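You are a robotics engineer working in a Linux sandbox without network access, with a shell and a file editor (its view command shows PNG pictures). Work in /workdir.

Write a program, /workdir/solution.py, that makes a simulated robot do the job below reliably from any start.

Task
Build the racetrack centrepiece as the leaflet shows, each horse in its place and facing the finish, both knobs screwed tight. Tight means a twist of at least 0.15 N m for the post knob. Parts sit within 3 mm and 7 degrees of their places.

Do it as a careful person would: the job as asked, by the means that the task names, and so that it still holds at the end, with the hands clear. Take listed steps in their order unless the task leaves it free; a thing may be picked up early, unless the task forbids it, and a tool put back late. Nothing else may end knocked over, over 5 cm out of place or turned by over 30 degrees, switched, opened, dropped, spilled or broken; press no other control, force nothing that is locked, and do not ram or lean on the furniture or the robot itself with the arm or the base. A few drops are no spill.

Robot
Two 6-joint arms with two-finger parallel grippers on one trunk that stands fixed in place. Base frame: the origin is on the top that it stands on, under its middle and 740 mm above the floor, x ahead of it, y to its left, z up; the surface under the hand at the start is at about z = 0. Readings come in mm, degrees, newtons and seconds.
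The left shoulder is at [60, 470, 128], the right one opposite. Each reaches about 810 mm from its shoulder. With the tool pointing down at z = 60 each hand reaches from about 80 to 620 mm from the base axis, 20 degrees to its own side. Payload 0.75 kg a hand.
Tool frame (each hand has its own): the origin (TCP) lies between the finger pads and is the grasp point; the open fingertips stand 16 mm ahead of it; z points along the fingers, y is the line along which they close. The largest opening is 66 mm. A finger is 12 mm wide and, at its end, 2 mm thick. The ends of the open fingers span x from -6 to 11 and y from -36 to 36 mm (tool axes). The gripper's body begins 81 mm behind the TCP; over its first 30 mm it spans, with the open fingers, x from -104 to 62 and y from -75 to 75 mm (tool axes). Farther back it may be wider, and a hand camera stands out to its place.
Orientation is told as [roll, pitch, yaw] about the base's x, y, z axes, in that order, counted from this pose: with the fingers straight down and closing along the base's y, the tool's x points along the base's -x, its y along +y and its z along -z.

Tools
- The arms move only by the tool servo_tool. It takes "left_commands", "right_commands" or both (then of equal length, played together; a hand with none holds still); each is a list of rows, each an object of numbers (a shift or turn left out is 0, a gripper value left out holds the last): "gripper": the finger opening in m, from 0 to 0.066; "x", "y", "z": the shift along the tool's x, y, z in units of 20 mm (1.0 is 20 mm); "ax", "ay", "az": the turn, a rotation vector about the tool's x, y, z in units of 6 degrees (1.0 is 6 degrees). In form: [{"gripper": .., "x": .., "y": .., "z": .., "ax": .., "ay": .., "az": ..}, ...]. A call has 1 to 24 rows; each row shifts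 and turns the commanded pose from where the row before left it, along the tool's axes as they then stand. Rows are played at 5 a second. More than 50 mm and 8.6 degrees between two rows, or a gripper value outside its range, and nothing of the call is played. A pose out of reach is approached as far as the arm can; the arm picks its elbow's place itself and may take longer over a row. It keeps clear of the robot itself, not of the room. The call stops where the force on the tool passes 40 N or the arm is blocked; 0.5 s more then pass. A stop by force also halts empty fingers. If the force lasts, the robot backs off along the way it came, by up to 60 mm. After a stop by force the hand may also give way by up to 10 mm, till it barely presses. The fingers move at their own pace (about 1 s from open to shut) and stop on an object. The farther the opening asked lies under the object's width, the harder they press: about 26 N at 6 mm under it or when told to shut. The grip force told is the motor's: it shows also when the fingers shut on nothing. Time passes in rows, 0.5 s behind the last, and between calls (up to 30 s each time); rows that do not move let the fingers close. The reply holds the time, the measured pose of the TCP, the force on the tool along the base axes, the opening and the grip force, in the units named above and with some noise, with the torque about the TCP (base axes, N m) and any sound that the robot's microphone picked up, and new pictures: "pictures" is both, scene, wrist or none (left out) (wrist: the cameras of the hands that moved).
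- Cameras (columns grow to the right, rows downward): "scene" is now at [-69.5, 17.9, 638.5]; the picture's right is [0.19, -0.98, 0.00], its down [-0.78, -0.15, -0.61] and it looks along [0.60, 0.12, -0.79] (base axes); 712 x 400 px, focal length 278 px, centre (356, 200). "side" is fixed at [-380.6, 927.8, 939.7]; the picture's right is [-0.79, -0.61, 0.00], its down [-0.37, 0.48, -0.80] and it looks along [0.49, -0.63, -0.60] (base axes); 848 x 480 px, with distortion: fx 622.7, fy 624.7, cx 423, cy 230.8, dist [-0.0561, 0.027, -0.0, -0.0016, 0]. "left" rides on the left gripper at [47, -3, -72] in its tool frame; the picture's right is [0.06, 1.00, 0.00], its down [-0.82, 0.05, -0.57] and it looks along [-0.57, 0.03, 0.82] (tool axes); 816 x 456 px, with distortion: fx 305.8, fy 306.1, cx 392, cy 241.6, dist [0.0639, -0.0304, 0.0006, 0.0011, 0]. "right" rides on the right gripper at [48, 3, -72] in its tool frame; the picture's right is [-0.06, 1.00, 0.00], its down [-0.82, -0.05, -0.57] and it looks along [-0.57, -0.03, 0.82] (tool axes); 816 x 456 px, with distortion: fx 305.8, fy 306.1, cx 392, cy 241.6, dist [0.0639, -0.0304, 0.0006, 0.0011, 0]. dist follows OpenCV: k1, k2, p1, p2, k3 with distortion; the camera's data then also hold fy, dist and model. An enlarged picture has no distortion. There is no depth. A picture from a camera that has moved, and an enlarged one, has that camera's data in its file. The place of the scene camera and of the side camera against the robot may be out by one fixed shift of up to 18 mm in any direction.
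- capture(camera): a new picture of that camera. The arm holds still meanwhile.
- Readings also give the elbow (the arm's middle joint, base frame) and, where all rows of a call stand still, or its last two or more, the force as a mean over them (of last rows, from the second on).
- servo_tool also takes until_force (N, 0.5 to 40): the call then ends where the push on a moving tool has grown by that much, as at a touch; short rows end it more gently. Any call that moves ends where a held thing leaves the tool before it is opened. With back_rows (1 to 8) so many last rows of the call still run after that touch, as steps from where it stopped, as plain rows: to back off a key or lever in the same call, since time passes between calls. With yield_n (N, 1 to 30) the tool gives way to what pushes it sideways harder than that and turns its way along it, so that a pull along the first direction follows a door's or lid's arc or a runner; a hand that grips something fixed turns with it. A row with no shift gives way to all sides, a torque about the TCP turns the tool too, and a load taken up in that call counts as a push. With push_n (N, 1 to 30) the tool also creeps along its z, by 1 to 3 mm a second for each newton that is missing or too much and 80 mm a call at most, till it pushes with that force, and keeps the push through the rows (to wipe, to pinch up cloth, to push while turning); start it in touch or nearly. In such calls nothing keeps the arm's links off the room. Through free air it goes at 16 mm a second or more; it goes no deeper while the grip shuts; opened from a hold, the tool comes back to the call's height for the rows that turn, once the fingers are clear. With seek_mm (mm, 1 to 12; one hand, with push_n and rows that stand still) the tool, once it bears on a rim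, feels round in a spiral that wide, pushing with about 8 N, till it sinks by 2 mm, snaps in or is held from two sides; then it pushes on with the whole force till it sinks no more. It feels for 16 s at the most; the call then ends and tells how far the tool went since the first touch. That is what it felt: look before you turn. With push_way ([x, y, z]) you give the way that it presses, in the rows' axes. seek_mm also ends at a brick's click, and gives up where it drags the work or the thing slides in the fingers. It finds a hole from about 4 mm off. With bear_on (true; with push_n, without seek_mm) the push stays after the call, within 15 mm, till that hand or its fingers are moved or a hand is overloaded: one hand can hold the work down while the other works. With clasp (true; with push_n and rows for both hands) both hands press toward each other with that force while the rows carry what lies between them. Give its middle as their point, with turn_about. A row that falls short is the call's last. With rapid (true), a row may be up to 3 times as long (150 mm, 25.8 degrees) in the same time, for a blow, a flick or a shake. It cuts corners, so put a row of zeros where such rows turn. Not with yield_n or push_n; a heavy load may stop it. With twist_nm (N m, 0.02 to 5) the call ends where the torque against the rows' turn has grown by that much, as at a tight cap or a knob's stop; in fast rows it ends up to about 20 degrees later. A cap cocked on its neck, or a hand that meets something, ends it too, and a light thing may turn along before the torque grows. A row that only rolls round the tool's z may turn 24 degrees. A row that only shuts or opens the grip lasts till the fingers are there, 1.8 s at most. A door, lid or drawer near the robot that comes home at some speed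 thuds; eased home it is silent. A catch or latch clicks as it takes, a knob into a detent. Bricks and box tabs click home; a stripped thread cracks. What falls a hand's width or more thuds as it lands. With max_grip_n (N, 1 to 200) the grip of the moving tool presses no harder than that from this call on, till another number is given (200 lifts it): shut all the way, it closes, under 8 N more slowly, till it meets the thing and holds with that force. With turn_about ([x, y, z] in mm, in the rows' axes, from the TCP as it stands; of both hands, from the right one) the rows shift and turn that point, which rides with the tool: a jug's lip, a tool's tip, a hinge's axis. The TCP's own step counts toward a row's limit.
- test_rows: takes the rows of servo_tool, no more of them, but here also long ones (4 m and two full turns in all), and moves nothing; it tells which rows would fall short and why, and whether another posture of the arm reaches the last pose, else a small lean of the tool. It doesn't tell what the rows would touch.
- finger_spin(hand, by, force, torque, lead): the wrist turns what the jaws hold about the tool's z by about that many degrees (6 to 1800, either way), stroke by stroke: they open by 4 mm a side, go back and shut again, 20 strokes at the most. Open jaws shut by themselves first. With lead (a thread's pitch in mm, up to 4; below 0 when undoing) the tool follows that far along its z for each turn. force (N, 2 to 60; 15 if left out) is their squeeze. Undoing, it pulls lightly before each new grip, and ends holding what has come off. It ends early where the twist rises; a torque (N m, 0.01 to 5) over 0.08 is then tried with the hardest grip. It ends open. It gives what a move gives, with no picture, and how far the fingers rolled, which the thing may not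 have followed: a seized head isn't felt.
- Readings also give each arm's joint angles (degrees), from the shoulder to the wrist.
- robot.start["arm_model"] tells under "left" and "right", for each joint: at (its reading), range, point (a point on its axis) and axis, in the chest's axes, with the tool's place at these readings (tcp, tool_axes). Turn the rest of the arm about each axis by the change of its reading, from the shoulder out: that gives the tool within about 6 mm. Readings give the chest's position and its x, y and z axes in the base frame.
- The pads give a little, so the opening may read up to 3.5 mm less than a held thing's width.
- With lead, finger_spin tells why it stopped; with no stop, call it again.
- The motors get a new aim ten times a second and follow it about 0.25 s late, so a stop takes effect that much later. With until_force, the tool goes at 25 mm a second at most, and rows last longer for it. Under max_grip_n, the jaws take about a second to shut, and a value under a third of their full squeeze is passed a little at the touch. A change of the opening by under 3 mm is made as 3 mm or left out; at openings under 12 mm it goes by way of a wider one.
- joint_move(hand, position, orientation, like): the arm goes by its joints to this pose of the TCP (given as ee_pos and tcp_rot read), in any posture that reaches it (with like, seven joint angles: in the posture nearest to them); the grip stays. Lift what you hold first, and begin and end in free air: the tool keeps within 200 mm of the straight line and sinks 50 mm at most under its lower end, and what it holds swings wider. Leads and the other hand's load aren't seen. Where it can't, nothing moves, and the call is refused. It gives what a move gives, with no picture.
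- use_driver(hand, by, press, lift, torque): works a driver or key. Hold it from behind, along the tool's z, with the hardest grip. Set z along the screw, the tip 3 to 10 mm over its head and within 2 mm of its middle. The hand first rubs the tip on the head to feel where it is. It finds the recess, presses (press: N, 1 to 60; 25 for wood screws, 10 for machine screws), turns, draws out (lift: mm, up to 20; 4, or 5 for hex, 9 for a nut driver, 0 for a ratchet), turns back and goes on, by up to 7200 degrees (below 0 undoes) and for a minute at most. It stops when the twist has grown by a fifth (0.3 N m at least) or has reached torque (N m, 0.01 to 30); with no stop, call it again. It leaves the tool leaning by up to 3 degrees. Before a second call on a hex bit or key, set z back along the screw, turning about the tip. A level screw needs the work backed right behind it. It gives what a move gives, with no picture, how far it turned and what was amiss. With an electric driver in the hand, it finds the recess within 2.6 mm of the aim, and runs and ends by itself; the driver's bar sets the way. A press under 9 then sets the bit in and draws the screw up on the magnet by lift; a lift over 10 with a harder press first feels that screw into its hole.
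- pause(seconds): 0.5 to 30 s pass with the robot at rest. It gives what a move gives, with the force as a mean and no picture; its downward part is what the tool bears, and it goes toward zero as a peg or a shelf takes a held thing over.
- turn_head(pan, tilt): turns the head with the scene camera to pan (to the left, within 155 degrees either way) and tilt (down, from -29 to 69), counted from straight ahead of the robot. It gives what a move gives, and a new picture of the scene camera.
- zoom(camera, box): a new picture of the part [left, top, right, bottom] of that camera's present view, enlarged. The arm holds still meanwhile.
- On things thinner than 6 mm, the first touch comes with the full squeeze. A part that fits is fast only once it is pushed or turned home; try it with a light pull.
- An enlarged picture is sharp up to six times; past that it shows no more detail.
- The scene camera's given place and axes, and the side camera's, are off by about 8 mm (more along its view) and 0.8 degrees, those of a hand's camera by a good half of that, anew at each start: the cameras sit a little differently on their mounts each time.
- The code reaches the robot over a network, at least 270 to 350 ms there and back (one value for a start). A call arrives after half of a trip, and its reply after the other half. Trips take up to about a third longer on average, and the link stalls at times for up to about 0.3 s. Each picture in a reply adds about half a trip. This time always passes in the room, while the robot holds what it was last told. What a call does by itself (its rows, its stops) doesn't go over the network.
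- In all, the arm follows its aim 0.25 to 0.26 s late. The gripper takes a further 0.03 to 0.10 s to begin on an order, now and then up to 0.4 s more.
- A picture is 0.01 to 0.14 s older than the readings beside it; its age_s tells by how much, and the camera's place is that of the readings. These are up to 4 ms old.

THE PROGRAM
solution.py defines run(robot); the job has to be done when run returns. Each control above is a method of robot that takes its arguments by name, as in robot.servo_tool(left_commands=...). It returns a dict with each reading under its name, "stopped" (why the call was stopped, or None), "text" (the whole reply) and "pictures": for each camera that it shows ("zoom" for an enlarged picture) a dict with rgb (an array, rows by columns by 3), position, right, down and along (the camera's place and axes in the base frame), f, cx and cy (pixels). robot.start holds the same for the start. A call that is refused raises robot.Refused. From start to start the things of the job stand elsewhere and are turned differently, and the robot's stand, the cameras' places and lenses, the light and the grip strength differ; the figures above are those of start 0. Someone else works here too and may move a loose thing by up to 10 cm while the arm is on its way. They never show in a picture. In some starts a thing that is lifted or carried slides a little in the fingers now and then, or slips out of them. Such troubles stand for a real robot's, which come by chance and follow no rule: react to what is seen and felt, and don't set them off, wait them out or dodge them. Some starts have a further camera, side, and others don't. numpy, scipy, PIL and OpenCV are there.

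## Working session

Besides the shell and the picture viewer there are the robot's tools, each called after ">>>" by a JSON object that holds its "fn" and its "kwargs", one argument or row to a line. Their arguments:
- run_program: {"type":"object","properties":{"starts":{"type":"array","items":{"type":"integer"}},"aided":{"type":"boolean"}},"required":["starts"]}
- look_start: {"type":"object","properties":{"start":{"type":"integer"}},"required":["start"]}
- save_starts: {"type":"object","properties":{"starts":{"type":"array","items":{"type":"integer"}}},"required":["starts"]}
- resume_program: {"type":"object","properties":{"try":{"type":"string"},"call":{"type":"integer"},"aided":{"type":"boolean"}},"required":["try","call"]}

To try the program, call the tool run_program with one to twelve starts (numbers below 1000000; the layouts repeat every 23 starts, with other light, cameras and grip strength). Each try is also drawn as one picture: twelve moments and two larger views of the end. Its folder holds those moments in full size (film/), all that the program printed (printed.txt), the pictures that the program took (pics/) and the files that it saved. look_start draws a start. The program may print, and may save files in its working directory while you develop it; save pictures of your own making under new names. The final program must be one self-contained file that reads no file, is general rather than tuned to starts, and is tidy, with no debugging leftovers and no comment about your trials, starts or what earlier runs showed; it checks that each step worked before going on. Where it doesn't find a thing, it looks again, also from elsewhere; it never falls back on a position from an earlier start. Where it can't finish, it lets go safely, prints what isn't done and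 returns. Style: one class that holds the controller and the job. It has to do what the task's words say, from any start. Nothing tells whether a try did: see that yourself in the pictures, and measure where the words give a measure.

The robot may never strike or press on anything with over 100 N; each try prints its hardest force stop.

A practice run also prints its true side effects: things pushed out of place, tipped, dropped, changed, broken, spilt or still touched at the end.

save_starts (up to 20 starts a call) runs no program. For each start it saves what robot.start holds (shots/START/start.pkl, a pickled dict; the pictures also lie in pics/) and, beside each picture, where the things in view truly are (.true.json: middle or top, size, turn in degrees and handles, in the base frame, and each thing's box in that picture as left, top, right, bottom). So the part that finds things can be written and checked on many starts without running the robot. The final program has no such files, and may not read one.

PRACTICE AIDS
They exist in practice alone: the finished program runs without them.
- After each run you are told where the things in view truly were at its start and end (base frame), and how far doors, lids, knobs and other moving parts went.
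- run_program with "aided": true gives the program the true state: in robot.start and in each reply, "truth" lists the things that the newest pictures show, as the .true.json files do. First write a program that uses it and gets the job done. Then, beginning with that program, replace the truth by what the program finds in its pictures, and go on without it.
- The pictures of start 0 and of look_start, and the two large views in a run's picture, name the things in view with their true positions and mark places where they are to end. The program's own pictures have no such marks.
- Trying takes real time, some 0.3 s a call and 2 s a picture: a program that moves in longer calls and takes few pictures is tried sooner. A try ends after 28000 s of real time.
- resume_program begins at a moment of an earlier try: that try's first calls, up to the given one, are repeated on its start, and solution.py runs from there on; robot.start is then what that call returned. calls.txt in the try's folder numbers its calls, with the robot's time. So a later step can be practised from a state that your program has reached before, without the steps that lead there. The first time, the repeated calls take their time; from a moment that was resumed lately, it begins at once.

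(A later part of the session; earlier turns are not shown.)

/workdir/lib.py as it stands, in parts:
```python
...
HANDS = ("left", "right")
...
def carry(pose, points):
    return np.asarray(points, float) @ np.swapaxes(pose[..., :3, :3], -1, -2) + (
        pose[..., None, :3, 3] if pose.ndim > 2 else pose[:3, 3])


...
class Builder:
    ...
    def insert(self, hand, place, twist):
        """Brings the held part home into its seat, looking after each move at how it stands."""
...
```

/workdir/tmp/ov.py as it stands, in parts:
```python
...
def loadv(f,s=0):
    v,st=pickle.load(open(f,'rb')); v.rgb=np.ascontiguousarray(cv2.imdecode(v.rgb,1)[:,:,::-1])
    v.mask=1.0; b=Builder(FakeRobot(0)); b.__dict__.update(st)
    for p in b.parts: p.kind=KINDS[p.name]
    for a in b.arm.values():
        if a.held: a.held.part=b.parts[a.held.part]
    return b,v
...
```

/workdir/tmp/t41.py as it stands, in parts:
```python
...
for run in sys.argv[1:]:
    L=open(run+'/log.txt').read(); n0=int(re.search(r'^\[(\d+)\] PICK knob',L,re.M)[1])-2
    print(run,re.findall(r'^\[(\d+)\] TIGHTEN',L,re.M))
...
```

```bash
cd /workdir && cat src/30_plan.py src/65_screw.py; cat tmp/t93.py
```

```text
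    # ------------------------------------------------------------ keeping clear

    def arm_shapes(self, hand):
        """The arm as it stands, as (shape, pose) pairs."""
        arm = self.arm[hand]
        elbow, wrist, tool = self.links(hand, self.joints(hand))
        shapes = [(PALM_SHAPE, tool), (fingers(round(self.opening(hand))), tool)]
        for start, end, shape in ((arm.shoulder, elbow, UPPER_ARM), (elbow, wrist, FOREARM)):
            x, y = unit(end - start), unit(np.cross((0, 0, 1), wrist - arm.shoulder))
            shapes.append((shape, frame(np.c_[x, y, np.cross(x, y)], start)))
        return shapes

    def floors(self):
        return [(TABLE, np.eye(4)), (BOARD, self.board)] + [(TRAY.shape, tray) for tray in self.trays]

    def fixtures(self):
        return ([(LEAFLET, self.leaflet), (POLE, np.eye(4))]
                + [(ARM_BASE, shift(*self.arm[hand].shoulder[:2])) for hand in HANDS])

    def lying_about(self, without=()):
        return [(part.kind.shape, part.pose) for part in self.parts
                if part.pose is not None and not any(part is other for other in without)]

    def world(self, hand, without=(), other_parked=False):
        """The planes of all that this hand has to keep clear of."""
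        def planes(shapes):
            return np.concatenate([shape.bulk @ inv(pose) for shape, pose in shapes])

        loose = self.lying_about(without) + [(SURROUNDINGS, self.bench)]
        other = [] if other_parked else self.arm_shapes(OTHER[hand])
        own_base = [(KEEP_OUT, shift(*self.arm[hand].shoulder[:2]))]
        return Record(floors=planes(self.floors()), things=planes(loose + self.fixtures() + other + own_base),
                      by_links=planes(loose + self.fixtures()[:2] + other))

    def clearances(self, hand, world, joints, opening, load=None):
        """Columns: fingers to floors, fingers to things, palm and links to floors, to things, to the arm itself."""
        arm = self.arm[hand]
        elbow, wrist, tool = self.links(hand, joints)
        tips = fingers(round(opening)).skins + ([] if load is None else [load])
        balls = np.linspace(np.broadcast_to(arm.shoulder, elbow.shape), elbow, 7)[2:], np.linspace(elbow, wrist, 7)[1:]
        links = (np.concatenate(balls) @ world.by_links[..., :3].reshape(-1, 3).T + world.by_links[..., 3].ravel())
        links = links.reshape(links.shape[:2] + world.by_links.shape[:2]).max(3).min((0, 2)) - 38
        corners = carry(tool, np.concatenate([PALM[0], PALM[2], PALM[3]]))
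        own = []
        for start, end, radius in ((arm.shoulder, elbow, 36), (elbow, wrist, 24)):
            start, axis = np.broadcast_to(start, end.shape)[:, None], (end - start)[:, None]
            share = np.clip(np.sum((corners - start) * axis, -1) / np.sum(axis * axis, -1), 0, 1)
            own.append(norm(corners - start - share[..., None] * axis, axis=-1).min(1) - radius)
        return np.stack([gaps(world.floors, tool, tips, 80.0), gaps(world.things, tool, tips),
                         gaps(world.floors, tool, PALM_SKIN),
                         np.minimum(gaps(world.things, tool, PALM_SKIN), links), np.min(own, 0)], 1)

    def strain(self, hand, joints):
        """How awkward a posture is; inf where the arm cannot be trusted to take it."""
        arm = self.arm[hand]
        joints = np.asarray(joints, float)
        motors = joints - arm.offsets
        fold = motors[..., 2] - arm.bend
        low, high = arm.limits + [[25], [-25]] * np.array([1, 0.2, 0.3, 3.2, 0.1, 0.2])
        with np.errstate(invalid="ignore"):
            fine = np.all((motors > low) & (motors < high), -1) & (motors[..., 4] > 20) & (fold > 17)
        cost = ((np.maximum(45 - fold, 0) / 20) ** 2 + (np.maximum(np.abs(motors[..., 4] - 75) - 30, 0) / 20) ** 2
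                + (motors[..., 3] / 75) ** 2 + (motors[..., 5] / 220) ** 2 + (np.maximum(fold - 140, 0) / 20) ** 2)
        return np.where(fine, cost, np.inf)

    def has_room(self, hand, part, tools, opening, least=LEAST_ROOM):
        """In which of these tool frames a hand can stand while it works on a part."""
        joints = self.inverse(hand, tools)
        free = np.isfinite(self.strain(hand, joints))
        if free.any():
            world = self.world(hand, [part], other_parked=True)
            free[free] = np.all(self.clearances(hand, world, joints[free], opening) > least, 1)
        return free

    def raised(self, hand, joints, height):
        """The posture with the tool that much higher, drawn in as far as the arm needs."""
        arm = self.arm[hand]
        pose = shift(z=height) @ self.forward(hand, joints)
        wrist = pose[:3, 3] - pose[:3, 2] * arm.hand - arm.shoulder
        longest = max(580, norm(wrist - (0, 0, height)))
        excess = max(norm(wrist[:2]) - np.sqrt(max(longest ** 2 - wrist[2] ** 2, 0)), 0)
        return self.inverse(hand, shift(*(-excess * unit(wrist[:2]))) @ pose)

    def route(self, hand, goal, world, opening, load=None):
        """Waypoints of joint angles that lead to the goal with as much room to spare as can be had, or None."""
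        start = self.joints(hand)
        ends = self.clearances(hand, world, np.array([start, goal]), opening, load)
        places = self.forward(hand, np.array([start, goal]))[:, :3, 3]
        scale = np.array([9, 8, 6, 2.5, 3, 1.5])
        known = {}

        def is_free(a, b, growth):
            key = a.tobytes() + b.tobytes()
            if key not in known:
                steps = np.linspace(a, b, int(norm((b - a) * scale) / 18) + 2)
                known[key] = (norm(self.forward(hand, steps)[:, None, :3, 3] - places, axis=2),
                              self.clearances(hand, world, steps, opening, load))
            away, room = known[key]
            eased = np.minimum(ends - 2, 0.7 * ends)[None] + growth * np.maximum(away - 25, 0)[..., None]
            return np.all(room > np.minimum(eased.min(1), np.array([200, 125, 230, 125, 27]) * growth))

        def options(joints):
            poses = [self.raised(hand, joints, height) for height in (35, 70, 120, 190, 270)]
            poses += [self.inverse(hand, self.forward(hand, joints) @ shift(z=-back)) for back in (60, 130)]
            return [[]] + [[q] for q in poses if np.isfinite(self.strain(hand, q))]

        middles = [[]]
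        for waist, roll in ((start, start), (goal, goal), ((start + goal) / 2,) * 2, (start, goal), (goal, start)):
            for reach, height in ((330, 260), (330, 380), (460, 300)):
                middle = self.inverse(hand, self.tool_frame(hand, self.arm[hand].shoulder * (1, 1, 0) + (reach, 0, height), 15))
                middles.append([np.r_[waist[0], middle[1:5], roll[5]]])
        paths = [[start, *a, *m, *b, goal] for a, m, b in product(options(start), middles, options(goal))]
        paths.sort(key=lambda path: norm(np.diff(path, axis=0) * scale, axis=1).sum() + 20 * len(path))
        for growth, path in product((0.22, 0.12, 0.05), paths):
            if all(is_free(a, b, growth) for a, b in zip(path, path[1:])):
                print("  route", growth, len(path)) if growth < 0.2 else 0  #D
                return path[1:]
        return None

    def travel(self, hand, goal, opening=None):
        """Takes the hand, with what it holds, through free air to a posture."""
        held = self.arm[hand].held
        width = max(self.opening(hand), opening or 0)
        load = None if held is None else carry(held.in_hand, held.part.kind.shape.corners)
        path = self.route(hand, goal, self.world(hand, [held.part] if held else []), width, load)
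        if path is None:
            raise Trouble(f"no free way for the {hand} arm")
        self.swing(hand, *path, grip=opening)
        self.restart_command(hand, goal)

    def close_view(self, point, distance, earlier=()):
        """A hand camera's view of a point, clear of the fingers and from another side than earlier views; or None."""
        bearing, slant, roll, farther = (grid.ravel() for grid in np.meshgrid(
            np.arange(0, 360, 30), (12, 30, 48), np.arange(0, 360, 45), (0, 50, 110)))
        rays = turn(2, bearing) @ turn(1, -slant) @ turn(2, roll) @ TOOL_DOWN
        cameras = frame(rays @ turn(1, 18), point - (distance + farther[:, None]) * rays[..., 2])
        fresh = in_sight(point + (0, 0, 8), cameras[:, :3, 3], [(*thing, 0.0) for thing in self.lying_about() + self.fixtures()])
        for view in earlier:
            fresh &= angle_between(rays[..., 2], point - view.pose[:3, 3]) > 38
        options = []
        for hand in HANDS:
            joints = self.inverse(hand, cameras @ shift(*-self.arm[hand].mount[:3, 3]))
            cost = self.strain(hand, joints) + slant / 50 + farther / 20 + np.abs(joints - self.joints(hand)).max(1) / 100
            live = np.flatnonzero(fresh & np.isfinite(cost))
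            if len(live):
                room = self.clearances(hand, self.world(hand, other_parked=True), joints[live], WIDEST)
                options += [(cost[k], hand, joints[k]) for k in live[np.all(room > (55, 25, 55, 25, 10), 1)]]
        if not options:
            return None
        _, hand, joints = min(options, key=lambda option: option[0])
        self.park(OTHER[hand])
        self.travel(hand, joints, WIDEST)
        return self.wrist_view(hand)

    # ------------------------------------------------------------ screwing a knob down

    def plan_stroke(self, part, knob):
        """The hand, grasp and angles that give a knob a long turn with little lean, or None."""
        angles, strokes = np.arange(0, 720, 6.0), []
        for hand, lean in product(HANDS, (0, 5, -5, 10, -10, 16, -16, 23, -23)):
            grasp = frame(turn(1, lean) @ TOOL_DOWN, (0, 0, 16)) @ shift(z=4 - FINGERTIPS)
            tools = round_about(knob, grasp, angles)
            free = np.all([self.has_room(hand, part, shift(z=rise) @ tools @ shift(z=-back), KNOB_OPENING)
                           for rise, back in ((-THREAD, 0), (2, 0), (0, 28))], 0)
            for first, after in np.flatnonzero(np.diff(np.r_[False, free, False])).reshape(-1, 2):
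                start, end = angles[first], angles[after - 1]
                strokes.append(Record(hand=hand, grasp=grasp, start=start, end=end, worth=end - start - 4 * abs(lean)))
        return max((stroke for stroke in strokes if stroke.end > stroke.start + 20), key=lambda s: s.worth, default=None)

    def orbit(self, hand, knob, grasp, start, end):
        """Carries the tool round a knob's axis from one angle to another."""
        if not grasp[:2, 2:].any():
            return self.roll(hand, end - start)
        angles = np.linspace(start, end, int(abs(end - start) / 8) + 2)[1:]
        return self.follow(hand, self.inverse(hand, round_about(knob, grasp, angles)), rest=1)

    def catch_thread(self, hand):
        """Gives a knob that has been set on its stud a first turn under a light push."""
        held = self.arm[hand].held
        knob = shift(*(self.tool(hand) @ held.in_hand)[:3, 3])
        grasp, angles = inv(knob) @ self.tool(hand), np.arange(6, 250, 6.0)
        tools = round_about(knob, grasp @ shift(z=-28), angles)
        free = np.minimum.accumulate(self.has_room(hand, held.part, tools, KNOB_OPENING))
        if free.any():
            self.orbit(hand, shift(z=-1.2) @ knob, grasp, 0, angles[free][-1])
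        print("  catch", 6 * free.sum(), (inv(knob) @ self.tool(hand) @ held.in_hand)[:3, 3], self.reading[hand + "_force"])  #D

    def wind(self, stroke, knob, twists):
        """Turns a gripped knob until it is tight or the stroke ends, and notes the twists felt; gives the last angle."""
        hand, angle = stroke.hand, stroke.start
        while angle < stroke.end and not self.is_tight(twists):
            step = min(20 if twists[-1] < SEATING else 3, stroke.end - angle)
            self.orbit(hand, knob, stroke.grasp, angle, angle + step)
            twists.append(-self.tool(hand)[:3, 2] @ self.reading[hand + "_torque"])
            angle += step
        print("  wind %.0f" % (angle - stroke.start), np.array(twists[-8:]), (inv(knob) @ self.tool(hand))[:3, 3], self.opening(hand))  #D
        return angle

    @staticmethod
    def is_tight(twists):
        return min(twists[-2:]) > WELL_TIGHT or min(twists[-5:]) > TIGHT

    def tighten(self, part, place):
        """Screws a knob down its stud, stroke by stroke, until the wrist feels it tight."""
        seat = self.pose_of(place)[2, 3]
        stroke = self.plan_stroke(part, shift(*part.pose[:3, 3]))
        if stroke is None:
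            raise Trouble("no hand can turn the knob")
        hand, grasp = stroke.hand, frame(turn(2, -stroke.start)) @ stroke.grasp
        print(f"[{self.ncall}] TIGHTEN", hand, angle_between(grasp[:3, 2], (0, 0, -1)).round(), stroke.start, stroke.end, "t", self.reading["t"])  #D
        self.park(OTHER[hand])
        self.travel(hand, self.inverse(hand, shift(*part.pose[:3, 3]) @ grasp @ shift(z=-28)), KNOB_OPENING)
        twists, seen, turned = [0.0], [], 0
        while turned < 1.5 * 360 * THREAD / PITCH and not part.tight:
            view = self.wrist_view(hand)
            fit = fit_shape(part.kind.shape, part.pose, [(view, self.screens(view, [part]))], (2.5, 2.5, 0.4, 0, 0, 0), passes=4)
            print("  knob %.2f" % fit.score, (fit.pose - part.pose)[:3, 3])  #D
            if fit.score < 0.4:
                self.back_off(hand, 28)
                raise Trouble("the knob is not on its stud", lost=part)
            seen.append(fit.pose[:2, 3])
            knob = shift(*(seen[0] + seen[-1]) / 2, part.pose[2, 3])
            if not turned:
                self.glide(hand, knob @ grasp, speed=8)
            self.nudge(hand, knob @ grasp)
            self.settle_on(hand, knob @ grasp, [(0, 0, 12)], 0.9, 2)
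            self.grip(hand, 0)
            angle = self.wind(stroke, knob, twists)
            self.grip(hand, KNOB_OPENING)
            turned += angle - stroke.start
            part.pose[2, 3] = max(part.pose[2, 3] - (angle - stroke.start) / 360 * PITCH, seat)
            part.tight = self.is_tight(twists)
            if not part.tight:
                self.orbit(hand, knob, stroke.grasp, angle, stroke.start)
        print("  turned", turned, part.tight)  #D
        self.back_off(hand, 28, rest=1)
        self.check_seat(hand, part, place, self.pose_of(place), 2.5)
import sys,glob,time; sys.path.insert(0,'tmp')
from ov import *
np.set_printoptions(precision=1,suppress=True,linewidth=200)
# options for picking: run:view:name
for a in sys.argv[1:]:
    r,n,name=a.split(':'); b,v=loadv(glob.glob(f'runs/{r}/v/{int(n):04d}_*')[0]); b.permitted=lambda *a:True; b.failed=[]
    step=next(s for s in b.unfinished() if s[0]==name)
    for p in b.parts:
        if p.name==name and p.pose is not None and p.step is None:
            t=time.time(); plan=b.plan_pick(p,b.place_of(step)); t=time.time()-t
            print(name,p.pose[:3,3],'in leaflet',(inv(b.leaflet)@p.pose)[:3,3],(inv(b.leaflet)@p.pose)[:3,2],'bench',(inv(b.bench)@p.pose)[:3,3],'%.1fs'%t)
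            if plan:
                q=b.inverse(plan.hand,np.array([plan.tool,plan.tool@shift(z=-APPROACH),shift(z=HOVER)@plan.tool]))
                print('  ',plan.hand,'w',plan.width,'cost %.1f'%plan.cost,'skew',amount(plan.skew)[3].round(),'slant %.0f'%angle_between(plan.tool[:3,2],(0,0,-1)),'strain',b.strain(plan.hand,q),'room',b.clearances(plan.hand,b.world(plan.hand,[p],True),q,plan.width+12).min(0))
            sh=b.plan_shove(p)
            if sh: print('   shove',sh.hand,(sh.end-sh.start)[:3,3],'%.1f'%sh.cost)
```

```bash
cd /workdir && cat dev.py; grep -h "TIGHTEN" runs/03[1-4]*/log.txt | awk '{print $3,$4}' | sort | uniq -c
```

```text
import pickle, time, os, sys, traceback
np.set_printoptions(precision=2, suppress=True, linewidth=200)
class Dev(Builder):
    def __init__(self, robot):
        self.log = []; self.t0 = time.time(); self.ncall = 0
        super().__init__(robot)
    def call(self, control, **kw):
        t = time.time()
        self.ncall += 1
        r = super().call(control, **kw)
        d = {k: v for k, v in r.items() if k != 'pictures'}
        d['pictures'] = {k: {a: b for a, b in v.items() if a != 'rgb'} for k, v in r.get('pictures', {}).items()}
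        d['real'] = time.time() - t
        self.log.append((control, kw, d))
        for l in r['text'].split('\n'):
            if 'out of reach' in l or 'leant' in l or 'sound' in l.lower(): print('NOTE', self.ncall, l[:200])
        if r.get('stopped'): print('STOP', self.ncall, control, r['stopped'])
        return r
    def wrist_view(self, hand, reply=None):
        v = super().wrist_view(hand, reply); self.keep(hand, v); return v
    def zoom(self, cam, *a, **k):
        v = super().zoom(cam, *a, **k); self.keep('z' + cam, v); return v
    def keep(self, name, v):
        if self.bench is None and name != 'pano': return
        os.makedirs('v', exist_ok=True)
        st = {k: x for k, x in self.state().items() if k not in ('overview', 'sightings', 'first_view')}
        st['reading'] = {k: x for k, x in self.reading.items() if k != 'pictures'}
        st['parts'] = [Record(**{**vars(p), 'kind': None}) for p in self.parts]
        st['arm'] = {h: Record(**{**vars(a), 'picture': None, 'held': a.held and Record(**{**vars(a.held), 'part': [p is a.held.part for p in self.parts].index(True)})}) for h, a in self.arm.items()}
        pickle.dump((Record(**{**vars(v), 'rgb': cv2.imencode('.jpg', v.rgb[:, :, ::-1], [1, 97])[1]}), st), open(f'v/{self.ncall:04d}_{name}.pkl', 'wb'))
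    def put(self, hand, place, twist):
        part = self.arm[hand].held.part
        try: return super().put(hand, place, twist)
        finally:
            T = [t for t in self.reading.get('truth') or [] if kname(t) == part.name]
            if T:
                t = min(T, key=lambda t: norm(np.array(t['centre']) - self.pose_of(place)[:3, 3]))
                print('  truth', t['centre'], t['yaw'], t['tilt'], 'want', carry(self.pose_of(place), part.kind.shape.middle).round(1))
    def panorama(self):
        v = super().panorama(); self.keep('pano', v); return v
    def progress(self):
        n = len(STEPS) - len(self.unfinished())
        if n > getattr(self, 'done', 0) and not self.holder(): self.done = n; self.checkpoint(f's{n}')
    def state(self):
        return {k: v for k, v in self.__dict__.items() if k not in ('robot', 'log', 'reading', 't0')}
    def checkpoint(self, name):
        pickle.dump({**self.state(), 'reading': {k: x for k, x in self.reading.items() if k != 'pictures'}}, open(f'state_{name}.pkl', 'wb')); print('CHECKPOINT', name, 'call', self.ncall, 't', self.reading['t'])
    def restore(self, path):
        self.__dict__.update(pickle.load(open(path, 'rb')))
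        for p in self.parts: p.kind = KINDS[p.name]
    def save(self):
        pickle.dump(self.log, open('log.pkl', 'wb')); print('real %.0f' % (time.time() - self.t0), 'cpu %.0f' % time.process_time())
def run(robot):
    global OUT
    OUT = sys.stdout; sys.stdout = open('log.txt', 'w', buffering=1)
    if 'RESUME' in globals():
        b = Dev.__new__(Dev); b.robot = robot; b.log = []; b.t0 = time.time(); b.restore(RESUME); b.reading.update(robot.start)
    else: b = Dev(robot)
    try: main(b)
    except Exception: traceback.print_exc(file=sys.stdout); print('CRASH', traceback.format_exc()[-300:], file=OUT)
    b.save(); sys.stdout = OUT
      4 left 0.0
      2 left 16.0
     68 right 0.0
      8 right 10.0
      2 right 16.0
      1 right 5.0
```

```bash
cd /workdir && cat > tmp/t120.py <<'E'
import sys,glob,time,re,os; sys.path.insert(0,'tmp')
from ov import *
np.set_printoptions(precision=1,suppress=True,linewidth=200)
rows=[]
for r in sorted(glob.glob('runs/03[1-4]*')):
    f=sorted(glob.glob(r+'/v/00[45]*'))
    if not f: continue
    try: b,v=loadv(f[0])
    except Exception as e: continue
    s=int(r.split('start')[1])
    d=[[norm((carry(b.board,(0,y,0))-b.arm[h].shoulder)[:2]) for h in HANDS] for y in (85,-85)]
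    L=open(r+'/log.txt').read()
    k=L.find('PICK knob'); costs=re.findall(r'MOVE \w+ cost ([\d.]+) goal',L[k:]) if k>0 else []
    rows.append((min(d[0]),s%23,s,np.array(d).round(),b.board[:2,3].round(),costs,len(re.findall('PICK knob',L))))
for r in sorted(rows,key=lambda r:-r[0])[:16]: print(r[1],r[2],r[3].ravel(),r[4],r[5],r[6])
E
python3 tmp/t120.py; cat src/10_core.py
```

```text
11 103 [577. 628. 473. 555.] [351.  39.] ['10.2', '0.7'] 5
11 103 [576. 629. 473. 555.] [352.  39.] [] 0
18 41 [611. 574. 527. 488.] [336. -22.] ['9.5', '0.8'] 4
18 18 [612. 574. 528. 487.] [336. -23.] ['9.3', '0.7'] 4
1 70 [644. 560. 553. 474.] [350. -48.] ['7.8', '1.2'] 25
1 93 [644. 560. 553. 474.] [350. -49.] ['7.5', '0.9'] 4
3 95 [559. 657. 452. 583.] [358.  68.] ['7.0', '1.0'] 6
15 15 [623. 547. 564. 442.] [323. -56.] ['6.2', '0.7'] 4
15 38 [623. 547. 564. 442.] [323. -56.] ['5.9', '0.9'] 4
15 61 [622. 547. 564. 442.] [322. -56.] ['6.0', '0.6'] 5
14 14 [663. 546. 571. 458.] [353. -69.] ['5.7', '0.4'] 4
14 14 [663. 546. 572. 457.] [353. -69.] ['6.2'] 5
14 37 [664. 546. 572. 457.] [353. -69.] ['5.7', '1.2'] 4
0 92 [659. 542. 569. 454.] [346. -69.] ['4.9', '0.6'] 4
20 66 [686. 515. 599. 424.] [ 343. -102.] ['0.5', '0.5'] 4
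20 20 [686. 515. 598. 424.] [ 342. -102.] ['1.3', '0.6'] 5

class Builder:
    """Holds the controller and the job."""

    def __init__(self, robot):
        self.robot = robot
        self.reading = dict(robot.start)
        self.arm = {hand: self.describe_arm(hand) for hand in HANDS}
        self.board = None
        self.scene_pose = None
        self.sightings = []
        self.gains = dict.fromkeys(CAMERAS, 1.0)
        self.parts = [Record(name=name, kind=KINDS[name], pose=None, last=None, examined=False, plugged=False,
                             step=None, tight=False) for name, *_ in STEPS]
        self.trays = []
        self.failed = []
        self.finds = []
        self.bench = self.leaflet = self.first_view = None

    # ------------------------------------------------------------ talking to the robot

    def call(self, control, **arguments):
        try:
            reply = getattr(self.robot, control)(**arguments)
        except self.robot.Refused as refusal:
            print("  REFUSED", control, str(refusal)[:150])  #D
            raise Trouble(f"{control} was refused: {refusal}") from refusal
        self.reading.update(reply)
        if "the commanded pose is now the measured one" in reply["text"]:
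            for hand in HANDS:
                if hand + "_commands" in arguments or arguments.get("hand") == hand:
                    self.arm[hand].command = self.read_pose(hand)
        return reply

    def read_pose(self, hand):
        angles = Rotation.from_euler("xyz", self.reading[hand + "_tcp_rot"], degrees=True)
        return frame(angles.as_matrix() @ TOOL_DOWN, self.reading[hand + "_ee_pos"])

    def read_joints(self, hand):
        """The motors' angles; those worked out from the tool's pose are the finer ones."""
        told = np.array(self.reading[hand + "_joint angles"])[JOINTS]
        fine = self.inverse(hand, self.read_pose(hand))
        return fine if np.all(np.abs(fine - told) < 1.0) else told

    def opening(self, hand):
        return self.reading[hand + "_gripper_width"]

    # ------------------------------------------------------------ kinematics

    def describe_arm(self, hand):
        start = self.robot.start
        model = start["arm_model"][hand]
        point, at = np.array(model["point"]), model["at"]
        upper = point[3] - point[1]
        ahead = np.cross(model["axis"][1], (0, 0, 1))
        arm = Record(
            side=np.sign(model["axis"][0][2]), shoulder=point[1] + start["chest position"],
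            upper=norm(upper), fore=norm(point[5] - point[3]), hand=norm(point[5] - model["tcp"]),
            bend=np.degrees(np.arctan2(upper @ ahead, upper[2])) - at[1],
            limits=np.array(model["range"])[JOINTS].T,
            offsets=np.zeros(6), sag=np.zeros(3), picture=start["pictures"][hand],
            told_mount=inv(self.read_pose(hand)) @ told_pose(start["pictures"][hand]),
            command=self.read_pose(hand), held=None)
        arm.mount = arm.told_mount
        return arm

    def links(self, hand, joints):
        """Elbow, wrist and tool frame for joint angles (any leading shape)."""
        arm = self.arm[hand]
        q = np.moveaxis(np.asarray(joints, float), -1, 0)
        waist = turn(2, arm.side * q[0])
        elbow = arm.shoulder + (waist @ turn(1, q[1] + arm.bend))[..., 2] * arm.upper
        forearm = waist @ turn(1, q[1] + q[2] - 90)
        wrist = elbow + forearm[..., 0] * arm.fore
        tool = forearm @ turn(0, arm.side * q[3]) @ turn(1, q[4]) @ turn(0, arm.side * q[5]) @ TOOL_ON_WRIST
        return elbow, wrist, frame(tool, wrist + tool[..., 2] * arm.hand)

    def forward(self, hand, joints):
        return self.links(hand, joints)[2]

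    def inverse(self, hand, pose):
        """Joint angles for tool frames, elbow up and wrist bent down; NaN out of reach."""
        arm = self.arm[hand]
        wrist = pose[..., :3, 3] - pose[..., :3, 2] * arm.hand - arm.shoulder
        span, waist = norm(wrist, axis=-1), heading(wrist)
        with np.errstate(invalid="ignore"):
            fold = np.arccos((span ** 2 - arm.upper ** 2 - arm.fore ** 2) / (2 * arm.upper * arm.fore))
            rise = np.arccos((span ** 2 + arm.upper ** 2 - arm.fore ** 2) / (2 * span * arm.upper))
        shoulder = np.degrees(np.arccos(wrist[..., 2] / span) - rise) - arm.bend
        elbow = np.degrees(fold) + arm.bend
        forearm = turn(2, waist) @ turn(1, shoulder + elbow - 90)
        rest = np.swapaxes(forearm, -1, -2) @ pose[..., :3, :3] @ TOOL_ON_WRIST.T
        return np.stack([arm.side * waist, shoulder, elbow,
                         arm.side * np.degrees(np.arctan2(rest[..., 1, 0], -rest[..., 2, 0])),
                         np.degrees(np.arccos(np.clip(rest[..., 0, 0], -1, 1))),
                         arm.side * np.degrees(np.arctan2(rest[..., 0, 1], rest[..., 0, 2]))], -1)

    def joint_error(self, hand, joints, offsets=None, sag=None):
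        """How far the links stand from the motors' readings: fixed offsets and sag under their weight."""
        arm = self.arm[hand]
        offsets, sag = (arm.offsets, arm.sag) if offsets is None else (offsets, sag)
        elbow, wrist, tool = self.links(hand, joints)
        out = unit((wrist - arm.shoulder) * (1, 1, 0))
        middle = (wrist + tool[..., :3, 3]) / 2
        error = np.broadcast_to(offsets, np.shape(joints)).copy()
        error[..., 1] += sag[0] * (np.sum((middle - arm.shoulder) * out, -1) - 450) / 450
        error[..., 2] += sag[1] * (np.sum((middle - elbow) * out, -1) - 290) / 290
        error[..., 4] += sag[2] * np.sum(tool[..., :3, 2] * out, -1)
        return error

    def joints(self, hand):
        """The links' true angles."""
        motors = self.read_joints(hand)
        return motors + self.joint_error(hand, motors)

    def tool(self, hand):
        """The tool's true frame."""
        return self.forward(hand, self.joints(hand))

    # ------------------------------------------------------------ moving

    def rows_to(self, hand, aims, grip=None):
        """servo_tool rows that lead the commanded pose through these motor angles."""
        arm = self.arm[hand]
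        rows = []
        for target in self.forward(hand, aims):
            whole = amount(inv(arm.command) @ target)
            pieces = int(max(norm(whole[:3]) / 49, norm(whole[3:]) / 8.5)) + 1
            for pose in blend(arm.command, target, np.arange(1, pieces + 1) / pieces):
                rows.append(row_between(arm.command, pose))
                arm.command = pose
        if grip is not None:
            rows[0]["gripper"] = float(np.clip(grip, 0, WIDEST)) / 1000
        return rows

    def permitted(self, hand, tools):
        """Whether the robot, which keeps its hands off its own body, would take a hand through these tool frames."""
        arm, postures = self.arm[hand], self.inverse(hand, tools)
        if norm((tools[:, :3, 3] - arm.shoulder)[:, :2], axis=1).min() > 280:
            return True
        aims = self.with_lag(hand, np.r_[np.linspace(self.joints(hand), postures[0], 12)[1:], postures[1:]])
        poses = [arm.command, *self.forward(hand, aims)]
        rows = [row_between(*pair) for pair in zip(poses, poses[1:])]
        return "fall short" not in self.call("test_rows", **{hand + "_commands": rows})["text"]

    def restart_command(self, hand, joints):
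        """A short move by the joints, after which the commanded pose is exactly known; tells whether it was made."""
        arm = self.arm[hand]
        aim = self.with_lag(hand, [joints])[-1]
        before, arm.command = arm.command, self.forward(hand, aim)
        angles = Rotation.from_matrix(arm.command[:3, :3] @ TOOL_DOWN).as_euler("xyz", degrees=True)
        try:
            self.call("joint_move", hand=hand, position=arm.command[:3, 3].tolist(), orientation=angles.tolist(),
                      like=np.insert(aim, 2, 0).tolist())
        except Trouble:
            arm.command = before
            return False
        return True

    def nudge(self, hand, pose):
        """Moves the tool by a few millimetres through free air, as exactly as the arm can."""
        joints = self.inverse(hand, pose)
        if np.isnan(joints).any() or not self.restart_command(hand, joints):
            self.glide(hand, pose, speed=5, rest=1)

    def friction(self, hand, joints):
        """How far the aims have to lead the motors to bear the arm's weight, and how much more to move them."""
        arm = self.arm[hand]
        elbow, wrist, tool = self.links(hand, joints)
        out = unit((wrist - arm.shoulder) * (1, 1, 0))
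        levers = np.array([elbow - arm.shoulder, wrist - elbow, tool[:3, 3] - wrist]) @ out / 300
        load = np.array([0, levers @ (1, 0.75, 0.3), levers @ (0, 0.32, 0.15), 0, 0.35 * levers[2], 0])
        return -load, np.array([0.17, 0.33 + 0.6 * abs(load[1]), 0.41, 0.22, 0.21, 0.22])

    def with_lag(self, hand, path):
        """Motor aims that make the links follow a path in spite of friction; the first only takes up the slack."""
        path = np.asarray(path, float)
        wanted = path - self.joint_error(hand, path - self.arm[hand].offsets)
        stands = self.read_joints(hand)
        weight, drag = self.friction(hand, stands)
        way = np.zeros(6)
        aims = [stands + weight + 0.8 * drag * np.clip((wanted[0] - stands) / 0.1, -1, 1)]
        for angles in wanted:
            moves = np.abs(angles - stands) > 0.06
            way = np.where(moves, np.sign(angles - stands), way)
            stands = np.where(moves | (way * (angles - stands) > 0), angles, stands)
            weight, drag = self.friction(hand, stands)
            aims.append(stands + weight + way * drag)
        return np.array(aims)

    def follow(self, hand, path, grip=None, rest=0, picture=False, **options):
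        """Plays a path of true joint angles, one a row."""
        arm = self.arm[hand]
        if np.isnan(path).any():
            raise Trouble(f"the {hand} arm does not reach")
        rows = self.rows_to(hand, self.with_lag(hand, path), grip) + [{}] * rest
        while rows:
            batch, rows = rows[:24], rows[24:]
            extra = {"pictures": "wrist"} if picture and not rows else {}
            reply = self.call("servo_tool", **{hand + "_commands": batch}, **options, **extra)
            short = "out of reach" in reply["text"]
            if short:
                self.failed.append((hand, arm.command))
            if short or reply["stopped"]:
                self.restart_command(hand, self.joints(hand))
                break
        self.check_hold(hand)
        if short or reply["stopped"]:
            raise Trouble(f"the {hand} arm was stopped on its way")
        return reply

    def check_hold(self, hand):
        arm = self.arm[hand]
        if arm.held and self.opening(hand) < 0.3 * arm.held.width:
            part, arm.held = arm.held.part, None
            raise Trouble(f"the {part.name} slipped out", lost=part)

    def pace(self, hand, waypoints, speed=40.0, spin=8.0):
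        """Cuts a path of joint angles into rows of at most speed mm and spin degrees, easing in and out."""
        waypoints = np.asarray(waypoints, float)
        if np.isnan(waypoints).any():
            raise Trouble(f"the {hand} arm does not reach")
        fine = np.concatenate([np.linspace(a, b, 12, endpoint=False) for a, b in zip(waypoints, waypoints[1:])]
                              + [waypoints[-1:]])
        poses = self.forward(hand, fine)
        steps = amount(inv(poses[:-1]) @ poses[1:])
        cost = np.max([norm(steps[:, :3], axis=1) / speed, norm(steps[:, 3:], axis=1) / spin,
                       np.abs(np.diff(fine, axis=0)).max(1) / (1.8 * spin)], 0)
        done = np.r_[0, np.cumsum(cost + 1e-9)]
        if done[-1] > 2:
            marks = np.r_[np.linspace(0.5, done[-1] - 0.6, int(np.ceil(done[-1] - 1.1)) + 1), done[-1] - 0.12, done[-1]]
        else:
            marks = np.linspace(0, done[-1], int(np.ceil(done[-1])) + 1)[1:]
        return np.stack([np.interp(marks, done, column) for column in fine.T], -1)

    def swing(self, hand, *waypoints, speed=40.0, spin=8.0, **options):
        """Moves by the joints through waypoints."""
        return self.follow(hand, self.pace(hand, [self.joints(hand), *waypoints], speed, spin), **options)

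    def line(self, hand, start, end):
        """Joint angles along the tool's straight way between two frames."""
        step = amount(inv(start) @ end)
        count = int(max(norm(step[:3]) / 15, norm(step[3:]) / 8)) + 1
        return self.inverse(hand, blend(start, end, np.arange(1, count + 1) / count))

    def glide(self, hand, pose, speed=12.0, spin=4.0, **options):
        """Moves the tool straight to a frame."""
        return self.swing(hand, *self.line(hand, self.tool(hand), pose), speed=speed, spin=spin, **options)

    def roll(self, hand, degrees):
        """Turns the last joint alone."""
        count = int(abs(degrees) / 23) + 1
        self.arm[hand].command = self.arm[hand].command @ frame(turn(2, degrees))
        return self.call("servo_tool", **{hand + "_commands": [{"az": float(degrees) / count / 6}] * count})

    def grip(self, hand, width, **options):
        return self.call("servo_tool", **{hand + "_commands": [{"gripper": float(np.clip(width, 0, WIDEST)) / 1000}]},
                         **options)
```

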